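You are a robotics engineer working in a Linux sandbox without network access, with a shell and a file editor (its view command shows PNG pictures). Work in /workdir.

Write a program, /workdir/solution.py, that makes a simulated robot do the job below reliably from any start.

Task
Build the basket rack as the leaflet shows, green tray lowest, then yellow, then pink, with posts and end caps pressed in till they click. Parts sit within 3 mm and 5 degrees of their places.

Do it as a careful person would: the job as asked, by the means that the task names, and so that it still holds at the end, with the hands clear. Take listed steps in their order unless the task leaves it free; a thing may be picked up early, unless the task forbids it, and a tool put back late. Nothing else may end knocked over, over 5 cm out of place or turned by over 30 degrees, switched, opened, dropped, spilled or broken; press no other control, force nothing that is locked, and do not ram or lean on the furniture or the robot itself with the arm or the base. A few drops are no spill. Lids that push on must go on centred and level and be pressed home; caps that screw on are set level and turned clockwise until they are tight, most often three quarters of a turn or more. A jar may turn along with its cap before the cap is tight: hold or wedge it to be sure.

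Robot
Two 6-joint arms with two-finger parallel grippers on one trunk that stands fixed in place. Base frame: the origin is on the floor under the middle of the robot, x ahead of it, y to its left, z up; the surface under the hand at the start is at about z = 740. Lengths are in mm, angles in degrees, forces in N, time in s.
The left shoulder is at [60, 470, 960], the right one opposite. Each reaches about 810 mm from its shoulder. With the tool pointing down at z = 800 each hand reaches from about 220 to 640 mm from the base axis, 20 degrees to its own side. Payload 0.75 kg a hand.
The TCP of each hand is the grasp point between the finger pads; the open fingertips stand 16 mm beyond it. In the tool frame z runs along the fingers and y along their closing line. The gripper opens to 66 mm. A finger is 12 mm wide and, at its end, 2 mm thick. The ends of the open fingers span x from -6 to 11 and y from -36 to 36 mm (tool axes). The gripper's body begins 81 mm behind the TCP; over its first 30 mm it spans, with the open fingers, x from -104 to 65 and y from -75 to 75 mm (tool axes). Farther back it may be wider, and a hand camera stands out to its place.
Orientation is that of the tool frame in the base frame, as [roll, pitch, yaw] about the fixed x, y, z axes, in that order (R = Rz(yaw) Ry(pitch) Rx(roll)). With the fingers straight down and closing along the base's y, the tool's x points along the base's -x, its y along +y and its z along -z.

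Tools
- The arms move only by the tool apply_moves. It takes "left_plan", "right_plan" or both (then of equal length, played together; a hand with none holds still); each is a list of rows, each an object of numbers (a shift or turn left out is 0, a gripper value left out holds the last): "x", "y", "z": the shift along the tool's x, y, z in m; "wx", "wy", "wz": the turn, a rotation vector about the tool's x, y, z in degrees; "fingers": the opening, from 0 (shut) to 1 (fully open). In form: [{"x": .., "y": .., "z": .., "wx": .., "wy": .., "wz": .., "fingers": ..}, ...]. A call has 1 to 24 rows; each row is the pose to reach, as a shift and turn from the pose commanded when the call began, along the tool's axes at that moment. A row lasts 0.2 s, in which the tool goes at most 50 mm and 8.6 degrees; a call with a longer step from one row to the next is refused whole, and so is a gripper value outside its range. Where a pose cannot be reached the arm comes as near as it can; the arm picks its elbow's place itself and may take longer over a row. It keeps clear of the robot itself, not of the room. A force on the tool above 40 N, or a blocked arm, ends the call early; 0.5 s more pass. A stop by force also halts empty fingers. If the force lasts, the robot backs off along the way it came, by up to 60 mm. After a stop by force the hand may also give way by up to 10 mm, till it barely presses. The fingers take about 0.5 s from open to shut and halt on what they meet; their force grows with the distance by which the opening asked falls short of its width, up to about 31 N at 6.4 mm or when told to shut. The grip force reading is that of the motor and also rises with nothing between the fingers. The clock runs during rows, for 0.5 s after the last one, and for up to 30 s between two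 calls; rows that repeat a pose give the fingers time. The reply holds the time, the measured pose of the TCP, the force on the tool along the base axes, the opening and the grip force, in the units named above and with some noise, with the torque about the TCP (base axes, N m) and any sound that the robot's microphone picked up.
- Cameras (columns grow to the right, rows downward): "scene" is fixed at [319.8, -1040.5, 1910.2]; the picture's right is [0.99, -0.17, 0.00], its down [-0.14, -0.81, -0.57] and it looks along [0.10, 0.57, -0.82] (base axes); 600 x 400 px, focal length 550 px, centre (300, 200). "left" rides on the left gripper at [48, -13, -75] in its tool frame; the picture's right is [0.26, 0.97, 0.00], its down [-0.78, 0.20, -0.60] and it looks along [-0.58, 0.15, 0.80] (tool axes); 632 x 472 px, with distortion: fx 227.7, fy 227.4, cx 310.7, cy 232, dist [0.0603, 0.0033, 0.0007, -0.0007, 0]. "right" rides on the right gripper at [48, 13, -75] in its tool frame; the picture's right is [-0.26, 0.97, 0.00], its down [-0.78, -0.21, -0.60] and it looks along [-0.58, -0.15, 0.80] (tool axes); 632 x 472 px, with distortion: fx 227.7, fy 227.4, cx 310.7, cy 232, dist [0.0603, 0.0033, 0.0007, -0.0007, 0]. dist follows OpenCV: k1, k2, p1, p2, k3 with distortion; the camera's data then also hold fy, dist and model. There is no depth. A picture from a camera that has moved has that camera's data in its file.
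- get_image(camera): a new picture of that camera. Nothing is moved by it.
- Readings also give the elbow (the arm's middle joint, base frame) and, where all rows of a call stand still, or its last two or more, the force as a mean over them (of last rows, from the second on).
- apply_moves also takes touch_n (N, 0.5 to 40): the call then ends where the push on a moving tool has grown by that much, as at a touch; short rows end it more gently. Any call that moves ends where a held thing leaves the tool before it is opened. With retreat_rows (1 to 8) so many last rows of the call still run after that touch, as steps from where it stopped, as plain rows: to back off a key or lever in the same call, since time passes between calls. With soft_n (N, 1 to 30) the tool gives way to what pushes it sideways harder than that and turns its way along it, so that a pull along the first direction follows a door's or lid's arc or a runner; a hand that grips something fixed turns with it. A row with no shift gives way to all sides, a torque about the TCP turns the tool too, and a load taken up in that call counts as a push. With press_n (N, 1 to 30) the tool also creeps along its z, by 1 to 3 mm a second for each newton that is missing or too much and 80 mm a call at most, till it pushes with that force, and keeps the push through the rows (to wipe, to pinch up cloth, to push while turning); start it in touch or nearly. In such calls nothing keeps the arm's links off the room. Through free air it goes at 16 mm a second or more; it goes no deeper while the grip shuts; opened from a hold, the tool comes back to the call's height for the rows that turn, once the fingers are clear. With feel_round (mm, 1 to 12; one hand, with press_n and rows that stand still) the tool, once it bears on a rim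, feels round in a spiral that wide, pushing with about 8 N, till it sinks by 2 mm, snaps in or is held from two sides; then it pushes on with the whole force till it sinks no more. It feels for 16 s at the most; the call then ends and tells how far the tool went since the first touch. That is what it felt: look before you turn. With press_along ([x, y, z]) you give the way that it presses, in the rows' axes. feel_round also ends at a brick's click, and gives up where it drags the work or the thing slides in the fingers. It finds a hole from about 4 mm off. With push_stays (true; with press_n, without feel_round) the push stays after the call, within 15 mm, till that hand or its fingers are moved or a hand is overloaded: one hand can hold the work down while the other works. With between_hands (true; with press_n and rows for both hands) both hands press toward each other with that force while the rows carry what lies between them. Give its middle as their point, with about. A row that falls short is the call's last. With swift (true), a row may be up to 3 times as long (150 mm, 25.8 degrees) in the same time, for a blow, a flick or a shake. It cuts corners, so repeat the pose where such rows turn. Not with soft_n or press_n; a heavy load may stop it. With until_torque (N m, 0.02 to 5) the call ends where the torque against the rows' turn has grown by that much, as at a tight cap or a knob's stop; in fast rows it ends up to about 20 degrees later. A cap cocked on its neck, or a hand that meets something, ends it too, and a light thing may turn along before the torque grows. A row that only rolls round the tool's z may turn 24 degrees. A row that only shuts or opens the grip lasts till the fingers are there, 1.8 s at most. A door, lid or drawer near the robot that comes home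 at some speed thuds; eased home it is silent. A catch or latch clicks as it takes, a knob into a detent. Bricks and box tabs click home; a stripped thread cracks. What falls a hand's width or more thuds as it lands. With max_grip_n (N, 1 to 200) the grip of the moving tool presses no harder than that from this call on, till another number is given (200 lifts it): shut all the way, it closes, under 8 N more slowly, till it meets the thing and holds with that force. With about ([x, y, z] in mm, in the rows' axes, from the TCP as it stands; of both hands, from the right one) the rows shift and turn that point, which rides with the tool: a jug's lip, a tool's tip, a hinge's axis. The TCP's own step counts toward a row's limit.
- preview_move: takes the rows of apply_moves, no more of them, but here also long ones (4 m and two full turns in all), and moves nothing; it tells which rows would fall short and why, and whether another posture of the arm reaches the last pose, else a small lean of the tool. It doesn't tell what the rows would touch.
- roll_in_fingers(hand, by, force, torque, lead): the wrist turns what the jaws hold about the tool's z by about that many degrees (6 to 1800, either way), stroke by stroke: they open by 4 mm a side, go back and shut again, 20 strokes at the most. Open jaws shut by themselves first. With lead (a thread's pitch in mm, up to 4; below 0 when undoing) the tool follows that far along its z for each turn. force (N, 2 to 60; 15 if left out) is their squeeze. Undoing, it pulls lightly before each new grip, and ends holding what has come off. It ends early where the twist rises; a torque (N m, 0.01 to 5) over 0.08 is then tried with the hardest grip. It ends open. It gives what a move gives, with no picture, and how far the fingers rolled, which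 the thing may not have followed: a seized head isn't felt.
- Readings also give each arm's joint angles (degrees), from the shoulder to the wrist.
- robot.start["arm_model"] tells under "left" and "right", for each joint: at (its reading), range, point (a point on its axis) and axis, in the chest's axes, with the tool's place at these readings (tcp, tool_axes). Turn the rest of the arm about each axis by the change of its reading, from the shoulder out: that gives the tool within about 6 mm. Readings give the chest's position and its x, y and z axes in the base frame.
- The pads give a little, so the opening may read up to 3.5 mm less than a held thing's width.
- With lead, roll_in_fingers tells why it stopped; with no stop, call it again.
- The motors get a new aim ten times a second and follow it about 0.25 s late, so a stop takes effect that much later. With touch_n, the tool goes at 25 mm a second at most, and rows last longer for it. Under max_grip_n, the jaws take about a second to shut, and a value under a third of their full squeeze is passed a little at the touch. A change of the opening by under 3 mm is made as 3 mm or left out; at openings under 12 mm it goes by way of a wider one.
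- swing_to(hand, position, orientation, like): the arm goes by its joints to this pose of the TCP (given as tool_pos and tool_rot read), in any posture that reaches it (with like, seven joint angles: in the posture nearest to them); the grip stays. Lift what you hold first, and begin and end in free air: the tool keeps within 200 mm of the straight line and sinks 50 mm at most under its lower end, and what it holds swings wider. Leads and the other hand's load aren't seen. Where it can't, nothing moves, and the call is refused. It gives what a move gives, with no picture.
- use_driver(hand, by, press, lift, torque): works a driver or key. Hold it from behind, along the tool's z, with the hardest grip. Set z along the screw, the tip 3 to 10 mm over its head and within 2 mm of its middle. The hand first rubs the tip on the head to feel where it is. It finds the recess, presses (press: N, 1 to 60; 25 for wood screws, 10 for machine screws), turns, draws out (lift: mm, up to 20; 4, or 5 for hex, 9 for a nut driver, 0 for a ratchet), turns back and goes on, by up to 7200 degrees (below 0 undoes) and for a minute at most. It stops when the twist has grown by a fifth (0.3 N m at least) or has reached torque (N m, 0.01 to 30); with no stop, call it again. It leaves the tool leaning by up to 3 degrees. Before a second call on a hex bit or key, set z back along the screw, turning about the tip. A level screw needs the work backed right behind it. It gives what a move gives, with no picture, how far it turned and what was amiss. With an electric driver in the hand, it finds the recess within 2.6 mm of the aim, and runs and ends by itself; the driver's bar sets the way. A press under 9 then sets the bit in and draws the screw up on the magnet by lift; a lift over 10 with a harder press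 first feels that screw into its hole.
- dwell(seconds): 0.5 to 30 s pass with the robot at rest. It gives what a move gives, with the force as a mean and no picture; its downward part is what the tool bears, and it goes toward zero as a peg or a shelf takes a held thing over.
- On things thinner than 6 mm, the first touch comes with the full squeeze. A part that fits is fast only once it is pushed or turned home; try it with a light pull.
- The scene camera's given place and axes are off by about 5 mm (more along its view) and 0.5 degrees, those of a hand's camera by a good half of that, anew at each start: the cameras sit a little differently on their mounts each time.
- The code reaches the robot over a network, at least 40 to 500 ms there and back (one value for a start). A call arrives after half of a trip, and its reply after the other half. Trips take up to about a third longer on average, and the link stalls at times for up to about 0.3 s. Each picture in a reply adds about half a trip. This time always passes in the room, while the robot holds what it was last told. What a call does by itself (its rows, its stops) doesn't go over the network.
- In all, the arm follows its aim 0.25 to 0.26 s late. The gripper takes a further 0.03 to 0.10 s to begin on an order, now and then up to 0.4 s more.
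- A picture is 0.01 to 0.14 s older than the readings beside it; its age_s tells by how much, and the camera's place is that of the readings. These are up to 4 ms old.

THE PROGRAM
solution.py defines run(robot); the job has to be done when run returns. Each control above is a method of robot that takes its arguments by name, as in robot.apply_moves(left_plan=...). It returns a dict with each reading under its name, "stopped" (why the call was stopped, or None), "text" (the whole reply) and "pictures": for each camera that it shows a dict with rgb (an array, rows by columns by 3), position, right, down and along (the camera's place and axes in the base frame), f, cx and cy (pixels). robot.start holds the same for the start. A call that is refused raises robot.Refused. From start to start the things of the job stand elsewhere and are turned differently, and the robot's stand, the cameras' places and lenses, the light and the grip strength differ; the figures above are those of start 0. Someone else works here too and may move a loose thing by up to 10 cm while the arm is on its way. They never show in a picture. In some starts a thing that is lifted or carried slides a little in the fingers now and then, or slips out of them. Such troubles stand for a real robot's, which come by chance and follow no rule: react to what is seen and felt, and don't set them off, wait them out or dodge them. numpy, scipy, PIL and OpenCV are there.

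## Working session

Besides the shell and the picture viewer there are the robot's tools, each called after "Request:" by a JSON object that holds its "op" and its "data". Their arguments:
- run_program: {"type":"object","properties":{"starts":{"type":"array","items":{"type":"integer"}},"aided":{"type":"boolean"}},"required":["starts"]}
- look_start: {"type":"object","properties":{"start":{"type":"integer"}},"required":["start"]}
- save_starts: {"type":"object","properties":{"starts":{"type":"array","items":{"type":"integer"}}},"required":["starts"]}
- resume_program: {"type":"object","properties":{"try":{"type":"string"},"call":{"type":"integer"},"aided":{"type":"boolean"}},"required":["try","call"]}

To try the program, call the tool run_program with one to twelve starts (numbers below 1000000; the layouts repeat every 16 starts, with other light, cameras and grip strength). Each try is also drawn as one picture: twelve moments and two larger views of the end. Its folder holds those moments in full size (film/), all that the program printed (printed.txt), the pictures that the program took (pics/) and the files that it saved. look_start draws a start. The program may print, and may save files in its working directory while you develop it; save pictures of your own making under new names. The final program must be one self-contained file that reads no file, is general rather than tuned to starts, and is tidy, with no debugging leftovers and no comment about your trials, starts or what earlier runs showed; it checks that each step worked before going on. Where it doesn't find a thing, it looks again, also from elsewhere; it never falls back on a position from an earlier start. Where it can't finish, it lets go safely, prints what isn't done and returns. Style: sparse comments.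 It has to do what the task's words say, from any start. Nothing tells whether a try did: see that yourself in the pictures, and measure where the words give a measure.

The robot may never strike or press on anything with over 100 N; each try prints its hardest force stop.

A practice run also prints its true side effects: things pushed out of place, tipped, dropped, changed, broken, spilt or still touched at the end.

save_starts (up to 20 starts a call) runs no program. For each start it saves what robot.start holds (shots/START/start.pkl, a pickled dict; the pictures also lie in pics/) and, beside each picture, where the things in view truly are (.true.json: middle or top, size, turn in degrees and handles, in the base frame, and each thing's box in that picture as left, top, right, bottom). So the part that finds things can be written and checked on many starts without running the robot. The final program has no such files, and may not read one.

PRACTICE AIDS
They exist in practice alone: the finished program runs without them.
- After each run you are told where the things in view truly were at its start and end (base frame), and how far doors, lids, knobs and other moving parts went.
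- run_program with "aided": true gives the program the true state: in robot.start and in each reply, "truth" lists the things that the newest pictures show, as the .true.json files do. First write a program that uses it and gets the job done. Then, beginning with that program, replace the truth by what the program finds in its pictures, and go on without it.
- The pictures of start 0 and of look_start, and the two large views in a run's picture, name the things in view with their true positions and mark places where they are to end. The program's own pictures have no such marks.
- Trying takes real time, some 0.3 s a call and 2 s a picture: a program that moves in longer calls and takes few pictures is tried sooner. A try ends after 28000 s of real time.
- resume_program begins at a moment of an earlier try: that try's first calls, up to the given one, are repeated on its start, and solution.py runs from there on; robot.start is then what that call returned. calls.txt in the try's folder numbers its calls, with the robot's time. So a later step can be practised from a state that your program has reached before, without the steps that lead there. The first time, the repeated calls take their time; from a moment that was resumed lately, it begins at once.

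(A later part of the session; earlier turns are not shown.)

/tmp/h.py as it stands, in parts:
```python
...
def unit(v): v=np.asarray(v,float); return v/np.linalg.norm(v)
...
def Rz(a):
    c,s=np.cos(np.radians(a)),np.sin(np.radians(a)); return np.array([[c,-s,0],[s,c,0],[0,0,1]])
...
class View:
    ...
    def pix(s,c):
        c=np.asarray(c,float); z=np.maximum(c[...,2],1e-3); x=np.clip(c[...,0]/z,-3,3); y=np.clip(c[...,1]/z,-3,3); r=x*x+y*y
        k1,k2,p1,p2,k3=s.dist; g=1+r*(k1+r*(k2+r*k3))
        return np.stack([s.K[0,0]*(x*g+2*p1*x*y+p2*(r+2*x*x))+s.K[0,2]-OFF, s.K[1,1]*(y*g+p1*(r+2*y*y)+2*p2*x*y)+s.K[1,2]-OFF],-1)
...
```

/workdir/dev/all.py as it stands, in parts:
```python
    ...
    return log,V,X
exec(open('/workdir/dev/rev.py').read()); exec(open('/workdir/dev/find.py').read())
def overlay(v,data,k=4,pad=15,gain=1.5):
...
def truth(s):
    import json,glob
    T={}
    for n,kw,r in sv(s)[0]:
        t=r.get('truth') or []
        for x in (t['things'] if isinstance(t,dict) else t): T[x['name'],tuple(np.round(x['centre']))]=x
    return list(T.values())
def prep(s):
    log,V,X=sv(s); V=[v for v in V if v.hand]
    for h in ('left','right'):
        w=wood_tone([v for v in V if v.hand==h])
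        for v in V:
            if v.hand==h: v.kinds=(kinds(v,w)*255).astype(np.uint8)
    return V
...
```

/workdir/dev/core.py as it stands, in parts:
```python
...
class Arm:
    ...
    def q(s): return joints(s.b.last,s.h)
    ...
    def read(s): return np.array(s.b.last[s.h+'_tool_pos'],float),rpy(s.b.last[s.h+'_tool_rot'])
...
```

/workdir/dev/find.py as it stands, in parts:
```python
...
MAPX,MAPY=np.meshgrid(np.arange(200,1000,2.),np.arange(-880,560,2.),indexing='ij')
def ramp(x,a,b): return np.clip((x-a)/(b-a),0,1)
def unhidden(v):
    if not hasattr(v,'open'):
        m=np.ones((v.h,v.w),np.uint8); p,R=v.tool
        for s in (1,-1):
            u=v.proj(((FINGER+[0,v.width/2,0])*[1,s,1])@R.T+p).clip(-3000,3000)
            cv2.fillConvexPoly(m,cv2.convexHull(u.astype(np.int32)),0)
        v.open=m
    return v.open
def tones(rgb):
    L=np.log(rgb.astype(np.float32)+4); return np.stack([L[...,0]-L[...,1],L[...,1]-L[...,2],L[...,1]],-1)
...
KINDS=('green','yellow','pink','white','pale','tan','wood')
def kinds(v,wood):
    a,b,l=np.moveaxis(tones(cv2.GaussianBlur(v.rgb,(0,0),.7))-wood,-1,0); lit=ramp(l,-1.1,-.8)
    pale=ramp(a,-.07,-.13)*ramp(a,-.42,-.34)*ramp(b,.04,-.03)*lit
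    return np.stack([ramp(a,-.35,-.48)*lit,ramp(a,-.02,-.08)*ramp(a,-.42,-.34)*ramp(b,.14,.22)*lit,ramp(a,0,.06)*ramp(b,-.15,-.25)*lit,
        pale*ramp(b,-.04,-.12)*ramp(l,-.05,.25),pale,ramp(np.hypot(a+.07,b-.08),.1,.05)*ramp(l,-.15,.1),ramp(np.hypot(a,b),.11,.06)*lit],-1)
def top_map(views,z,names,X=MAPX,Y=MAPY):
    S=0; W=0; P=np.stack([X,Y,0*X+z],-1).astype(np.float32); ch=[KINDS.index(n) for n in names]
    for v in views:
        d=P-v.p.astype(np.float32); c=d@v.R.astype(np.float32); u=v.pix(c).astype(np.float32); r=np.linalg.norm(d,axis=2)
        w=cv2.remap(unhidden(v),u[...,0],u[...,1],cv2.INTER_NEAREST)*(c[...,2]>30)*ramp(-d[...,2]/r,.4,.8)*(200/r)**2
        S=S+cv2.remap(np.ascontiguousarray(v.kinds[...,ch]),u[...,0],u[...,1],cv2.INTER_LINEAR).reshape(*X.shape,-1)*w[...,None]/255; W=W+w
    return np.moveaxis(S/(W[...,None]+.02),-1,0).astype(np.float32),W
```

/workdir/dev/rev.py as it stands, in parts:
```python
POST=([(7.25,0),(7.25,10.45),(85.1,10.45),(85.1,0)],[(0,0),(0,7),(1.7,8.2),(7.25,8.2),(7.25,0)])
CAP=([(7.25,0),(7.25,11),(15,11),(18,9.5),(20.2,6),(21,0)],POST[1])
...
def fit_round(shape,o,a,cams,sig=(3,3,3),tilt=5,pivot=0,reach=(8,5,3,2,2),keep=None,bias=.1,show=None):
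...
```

View /workdir/v/a.png

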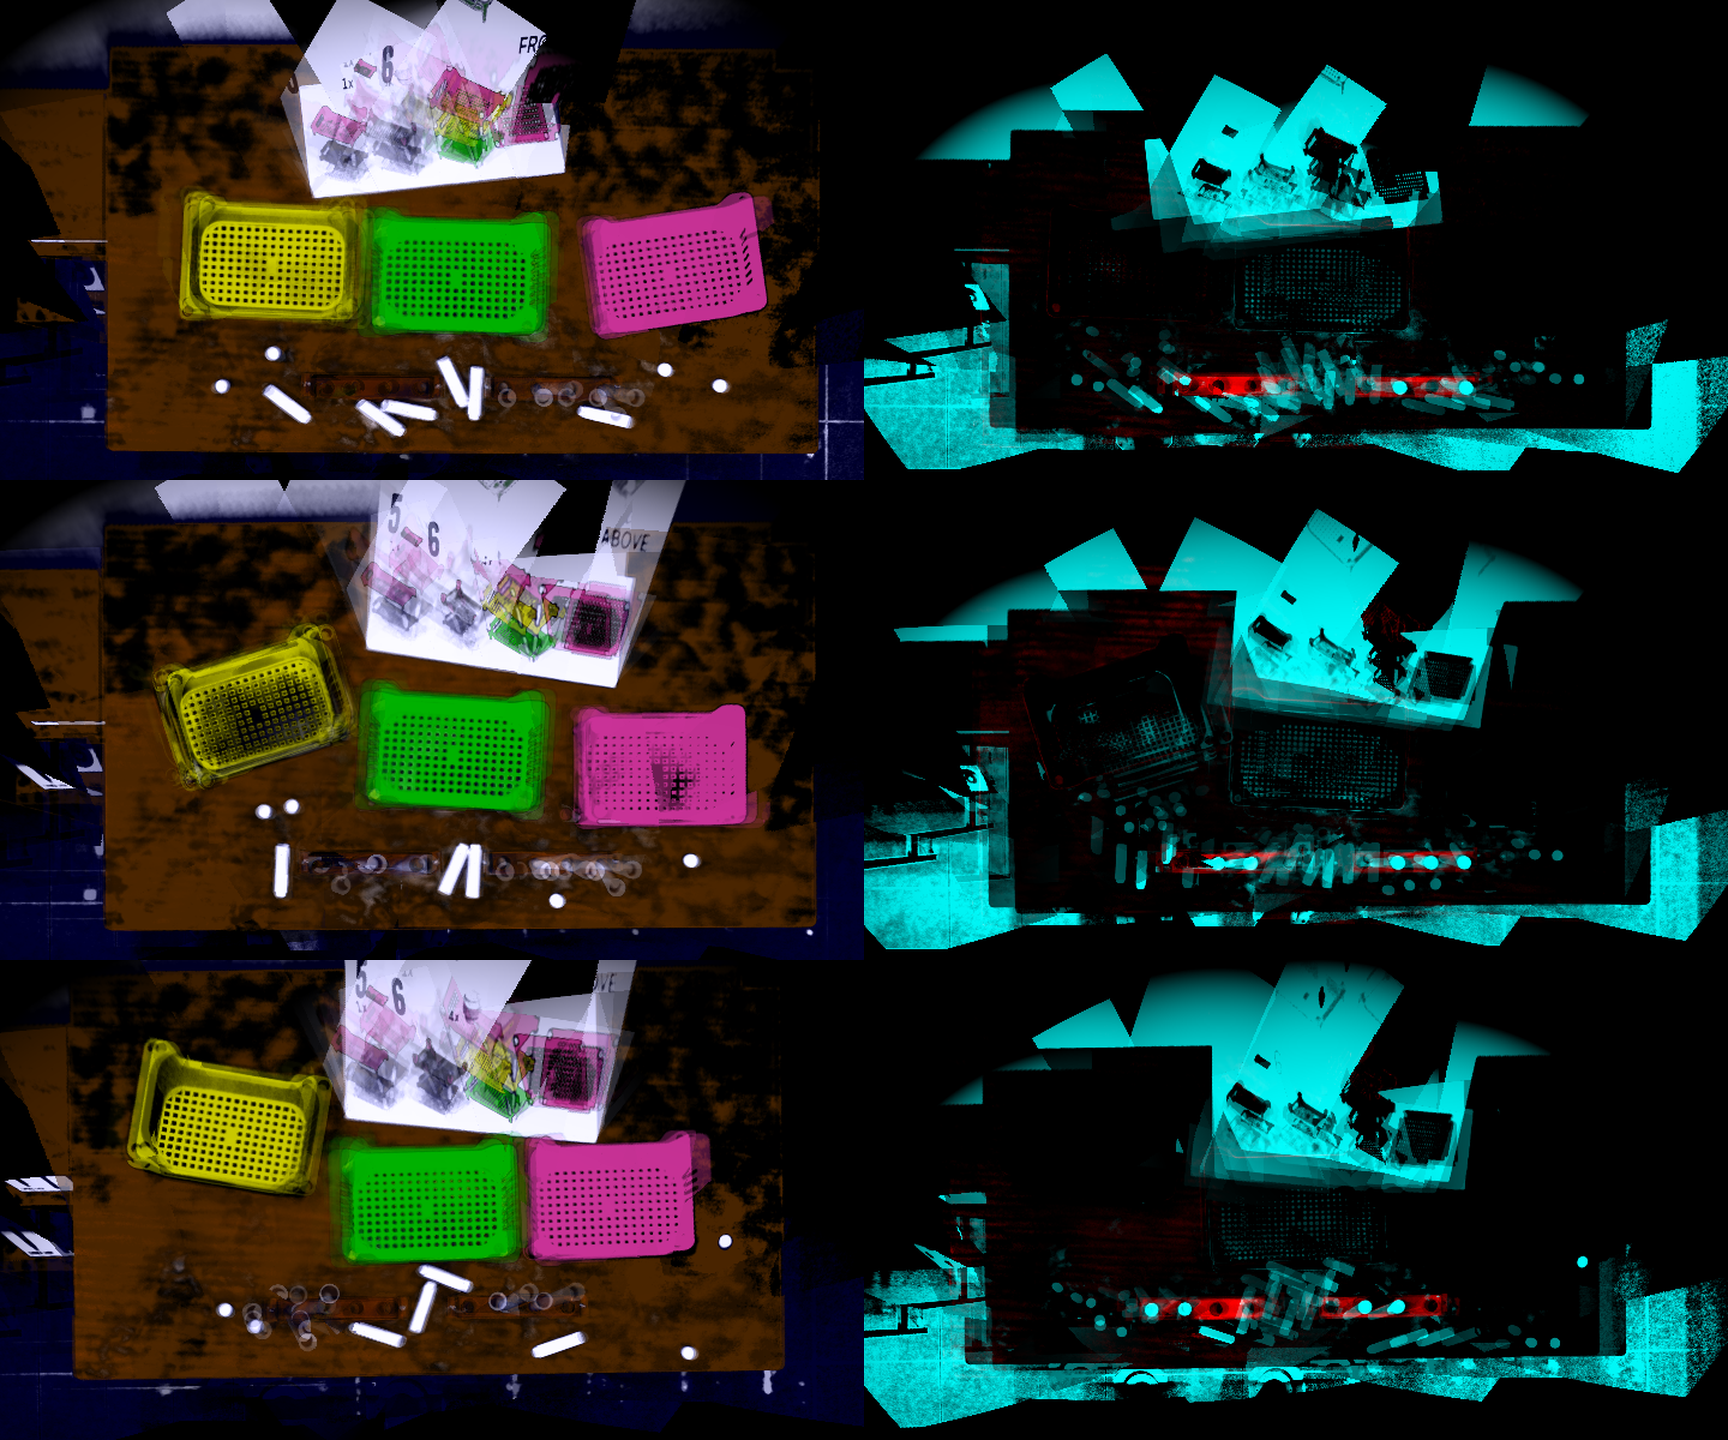

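```bash
cd /workdir; python3 - <<'E'
s=open('dev/find.py').read()
i=s.index("def kinds("); j=s.index("def top_map")
s=s[:i]+'''def kinds(v,wood):
    a,b,l=np.moveaxis(tones(cv2.GaussianBlur(v.rgb,(0,0),.7))-wood,-1,0); lit=ramp(l,-1.1,-.8); gold=b-.7*a; mild=ramp(a,-.42,-.34)*lit
    pale=ramp(a,-.07,-.13)*ramp(b,.04,-.03)*mild
    K=[ramp(a,-.35,-.48)*lit,ramp(a,-.02,-.08)*ramp(gold,.16,.22)*mild,ramp(a,-.08,0)*ramp(b,-.15,-.25)*lit,
       pale*ramp(b,-.04,-.12)*ramp(l,-.05,.25),pale,ramp(gold,.02,.08)*ramp(gold,.28,.2)*ramp(a,-.22,-.17)*ramp(l,-.1,.15),ramp(a,-.13,-.07)*ramp(abs(b),.18,.12)*lit]
    return (np.stack(K,-1)*255).astype(np.uint8)
'''+s[j:]
s+='''
def box(a,b,du=0): return lambda u,v:(abs(u-du)<=a)&(abs(v)<=b)
def disc(r): return lambda u,v:np.hypot(u,v)<=r
def match(M,inner,outer,size,angles=(0,),against=1,step=2):
    """How well a shape fits at each cell of a map, and at which turn."""
    X,Y=np.meshgrid(*[np.arange(-(size//step),size//step+1)*step]*2,indexing='ij'); S=[]
    for t in np.radians(angles):
        u,v=X*np.cos(t)+Y*np.sin(t),Y*np.cos(t)-X*np.sin(t); i=inner(u,v); o=outer(u,v)&~i
        S.append(cv2.filter2D(M,-1,(i/i.sum()-against*o/o.sum()).astype(np.float32),borderType=cv2.BORDER_CONSTANT))
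    return np.max(S,0),np.asarray(angles)[np.argmax(S,0)]
def peak(S,A,X,Y):
    k=np.unravel_index(S.argmax(),S.shape); return S[k],np.array([X[k],Y[k],A[k]],float)
def local(t,X,Y):
    c,s=np.cos(np.radians(t[2])),np.sin(np.radians(t[2])); return (X-t[0])*c+(Y-t[1])*s,(Y-t[1])*c-(X-t[0])*s
def rough_tray(views,colour,z=TABLE):
    X,Y=MAPX[::2,::2],MAPY[::2,::2]; M=top_map(views,z+18,[colour],X,Y)[0][0]
    return peak(*match(M,box(138,86),box(156,104),190,np.arange(0,180,4),.7,4),X,Y)
def furniture(views):
    """The table's near, right and left edges, the leaflet's foot and the two holders."""
    (wood,white),W=top_map(views,TABLE+2,['wood','white']); x,y=MAPX[:,0],MAPY[0]
    step=lambda f:np.convolve(f,np.r_[np.ones(10),-np.ones(10)],'same')[10:-10]
    near=x[10:][step(wood[x<450][:,abs(y+150)<400].mean(1)).argmax()]; s=step(wood[(x>near+10)&(x<near+150)].mean(0)); y=y[10:-10]
    edges=near,y[y<-500][s[y<-500].argmax()],y[y>200][s[y>200].argmin()]
    white=white*(MAPX>near+200)
    score,leaflet=peak(*match(white[::2,::2],box(6,210,6),box(14,222,-2),226,np.arange(-40,41,2),1,4),MAPX[::2,::2],MAPY[::2,::2])
    tan=top_map(views,TABLE+30,['tan'])[0][0]; holders=[]
    bar=lambda u,v:box(110,19)(u,v)&(np.hypot(u%55-27.5,v)>13)
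    S,A=match(tan,bar,box(120,29),126,np.arange(80,101,1))
    for _ in range(2):
        s,t=peak(S,A,MAPX,MAPY); holders.append(np.r_[t,s]); S[box(215,60)(*local(t,MAPX,MAPY))]=0
    return edges,np.r_[leaflet,score],holders
def seen_in(views,c,n=5):
    out=[]
    for v in views:
        d=(c-v.p)@v.R; u=np.round(v.pix(d)).astype(int)
        if d[2]>30 and (u>12).all() and (u<[v.w-12,v.h-12]).all() and unhidden(v)[u[1],u[0]]: out.append((np.linalg.norm(d)**2/(v.p[2]-c[2]+1e-6),len(out),v))
    return [v for d,_,v in sorted(out) if d>0][:n]
def in_sight(floor=0):
    def keep(v,u,X):
        u=np.round(u).astype(int).clip(0,[v.w-1,v.h-1]); return (unhidden(v)[u[:,1],u[:,0]]>0)&(X[:,2]>floor)&((u>3)&(u<[v.w-4,v.h-4])).all(1)
    return keep
class Part:
    def __init__(s,kind,o,a,good=1):
        s.kind,s.o,s.a,s.good=kind,np.array(o,float),unit(a),good; s.shape,s.long=(POST,85.1) if kind=='post' else (CAP,21.)
    @property
    def c(s): return s.o+s.a*s.long/2
    def __repr__(s): return f'{s.kind}{s.c.round().astype(int)}{s.a.round(2).tolist()}:{s.good:.2f}'
    def refit(s,views,sig=(3,3,1),tilt=3,reach=(6,4,3,2)):
        V=seen_in(views,s.c+s.a*s.long*.3*(s.a[2]>.7))
        if not V: return Part(s.kind,s.o,s.a,0)
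        floor=s.o[2]+28 if s.kind=='post' and s.a[2]>.7 else 0
        f=fit_round(s.shape,s.o,s.a,[(v,v.p,v.R) for v in V],sig,tilt,s.long/2,reach,in_sight(floor))
        return Part(s.kind,f['o'],f['a'],f['good'])
    def turned(s): return Part(s.kind,s.o+s.a*s.long,-s.a,s.good)
    def covers(s,X,Y,r):
        t=np.clip((X-s.c[0])*s.a[0]+(Y-s.c[1])*s.a[1],-s.long/2+6,s.long/2-6); return np.hypot(X-s.c[0]-t*s.a[0],Y-s.c[1]-t*s.a[1])<r
def find_parts(views,free,X=MAPX,Y=MAPY,z=TABLE):
    parts=[]
    (pale,white),W=top_map(views,z+87,['pale','white'],X,Y); low=top_map(views,z+60,['pale'],X,Y)[0][0]
    S,A=match(pale,disc(9),lambda u,v:(np.hypot(u,v)>13)&disc(19)(u,v),20,against=.7); S*=free*ramp(cv2.blur(low,(5,5)),.15,.4)
    while S.max()>.4:
        s,t=peak(S,A,X,Y); S[np.hypot(X-t[0],Y-t[1])<18]=0; p=Part('post',[t[0],t[1],z+3],UP).refit(views,(3,3,2),1); p.s=s
        parts.append(p)
    white=top_map(views,z+11,['white'],X,Y)[0][0]
    S,A=match(white,box(41,8),lambda u,v:box(50,17)(u,v)&~box(44,12)(u,v),54,np.arange(0,180,5),.6); S*=free
    while S.max()>.5:
        s,t=peak(S,A,X,Y); a=Rz(t[2])[:,0]; p=Part('post',np.r_[t[:2],z+10.5]-42.5*a,a).refit(views,(3,3,1.5),3)
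        two=[q.refit(views,(3,3,1.5),3,(4,3,2)) for q in (p,p.turned())]; p=max(two,key=lambda q:q.good); p.s=s; p.m=abs(two[0].good-two[1].good)
        parts.append(p); white[p.covers(X,Y,13)]=0; S[p.covers(X,Y,19)|(np.hypot(X-t[0],Y-t[1])<10)]=0
        i=S>.5; S[i]=np.minimum(S[i],match(white,box(41,8),box(42,10),54,np.arange(0,180,5),0)[0][i]-.25)
    S,A=match(white,disc(9),lambda u,v:(np.hypot(u,v)>14)&disc(20)(u,v),20); S*=free
    while S.max()>.4:
        s,t=peak(S,A,X,Y); S[np.hypot(X-t[0],Y-t[1])<18]=0; p=Part('cap',[t[0],t[1],z],UP).refit(views,(3,3,1),2); p.s=s
        parts.append(p)
    return parts
'''
open('dev/find.py','w').write(s)
E
sed -i 's/v.kinds=(kinds(v,w)\*255).astype(np.uint8)/v.kinds=kinds(v,w)/' dev/all.py
cat > dev/t1.py <<'E'
exec(open('dev/all.py').read())
for s in range(16):
    V=prep(s); T=truth(s); t0=time.time()
    tr=[rough_tray(V,c) for c in ('green','yellow','pink')]; t1=time.time()
    ed,lf,ho=furniture(V); t2=time.time()
    print(s,[(round(float(a),2),b.astype(int).tolist()) for a,b in tr],ed,lf,*ho,round(t1-t0,1),round(t2-t1,1))
E
python3 dev/t1.py 2>&1 | sed 's/np.float64//g; s/  */ /g'
```

```text
0 [(0.65, [580, -168, 88]), (0.57, [600, 164, 100]), (0.73, [580, -480, 92])] ((302.0), (-760.0), (440.0)) [ 740. -280. 12. 0.89] [ 416. -310. 90. 0.41] [418. -12. 90. 0.35] 0.8 1.5
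1 [(0.62, [544, -204, 88]), (0.5, [616, 144, 108]), (0.73, [512, -544, 92])] ((246.0), (-806.0), (392.0)) [ 692. -264. -8. 0.84] [218. 448. 90. 0.32] [362. -64. 91. 0.32] 0.8 1.4
2 [(0.65, [596, -212, 84]), (0.61, [592, 136, 100]), (0.72, [620, -520, 4])] ((300.0), (-758.0), (442.0)) [ 732. -168. -2. 0.79] [ 416. -308. 90. 0.41] [416. -10. 90. 0.28] 0.7 1.2
3 [(0.64, [588, -160, 92]), (0.49, [712, 156, 84]), (0.7, [592, -460, 92])] ((306.0), (-752.0), (446.0)) [ 724. -224. -6. 0.82] [418. -2. 91. 0.42] [ 422. -302. 91. 0.35] 0.6 1.0
4 [(0.63, [616, -168, 96]), (0.52, [620, 156, 108]), (0.64, [640, -560, 96])] ((298.0), (-760.0), (438.0)) [ 748. -160. 0. 0.85] [ 414. -310. 90. 0.45] [414. -12. 90. 0.35] 0.7 1.1
5 [(0.63, [600, -184, 88]), (0.51, [600, 156, 92]), (0.7, [592, -496, 92])] ((300.0), (-756.0), (442.0)) [ 724. -116. 4. 0.8] [ 416. -308. 91. 0.33] [414. -8. 90. 0.32] 0.7 1.1
6 [(0.64, [584, -176, 92]), (0.55, [576, 148, 92]), (0.7, [604, -492, 88])] ((300.0), (-758.0), (438.0)) [ 752. -112. -6. 0.87] [ 414. -310. 90. 0.44] [414. -12. 90. 0.39] 0.7 1.1
7 [(0.63, [576, -168, 88]), (0.55, [572, 148, 88]), (0.7, [580, -472, 88])] ((298.0), (-758.0), (440.0)) [ 708. -156. 6. 0.79] [ 412. -308. 90. 0.5] [414. -12. 90. 0.34] 0.7 1.1
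8 [(0.65, [600, -148, 92]), (0.56, [568, 168, 88]), (0.69, [596, -500, 92])] ((304.0), (-754.0), (444.0)) [752. -12. -8. 0.83] [418. -8. 90. 0.4] [ 420. -306. 90. 0.36] 0.6 1.1
9 [(0.64, [608, -164, 84]), (0.54, [588, 172, 100]), (0.59, [756, -520, 104])] ((296.0), (-758.0), (440.0)) [ 756. -104. 8. 0.83] [ 410. -310. 90. 0.39] [412. -12. 90. 0.37] 0.6 1.0
10 [(0.64, [572, -176, 88]), (0.56, [568, 140, 92]), (0.7, [628, -512, 100])] ((294.0), (-756.0), (442.0)) [700. -84. -4. 0.82] [ 410. -308. 90. 0.37] [408. -6. 90. 0.35] 0.7 1.1
11 [(0.63, [584, -176, 88]), (0.56, [608, 184, 100]), (0.72, [568, -492, 88])] ((296.0), (-756.0), (444.0)) [ 720. -188. -6. 0.87] [412. -6. 90. 0.42] [ 412. -306. 90. 0.32] 0.7 1.1
12 [(0.62, [536, -212, 88]), (0.55, [556, 116, 88]), (0.68, [548, -568, 100])] ((240.0), (-810.0), (388.0)) [ 700. -180. 6. 0.84] [358. -64. 89. 0.51] [ 354. -362. 90. 0.41] 0.7 1.0
13 [(0.66, [596, -148, 88]), (0.56, [620, 164, 100]), (0.64, [792, -440, 96])] ((348.0), (-710.0), (488.0)) [744. -32. 2. 0.73] [462. 38. 90. 0.4] [ 462. -262. 90. 0.38] 0.7 1.0
14 [(0.62, [596, -184, 84]), (0.51, [580, 180, 96]), (0.68, [664, -556, 4])] ((292.0), (-756.0), (442.0)) [ 760. -152. 6. 0.88] [ 408. -306. 90. 0.42] [408. -8. 90. 0.39] 0.7 1.2
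15 [(0.67, [580, -188, 92]), (0.45, [608, 164, 100]), (0.72, [604, -500, 80])] ((296.0), (-764.0), (434.0)) [752. -72. 8. 0.82] [ 410. -314. 90. 0.34] [412. -14. 89. 0.33] 0.7 1.3
```

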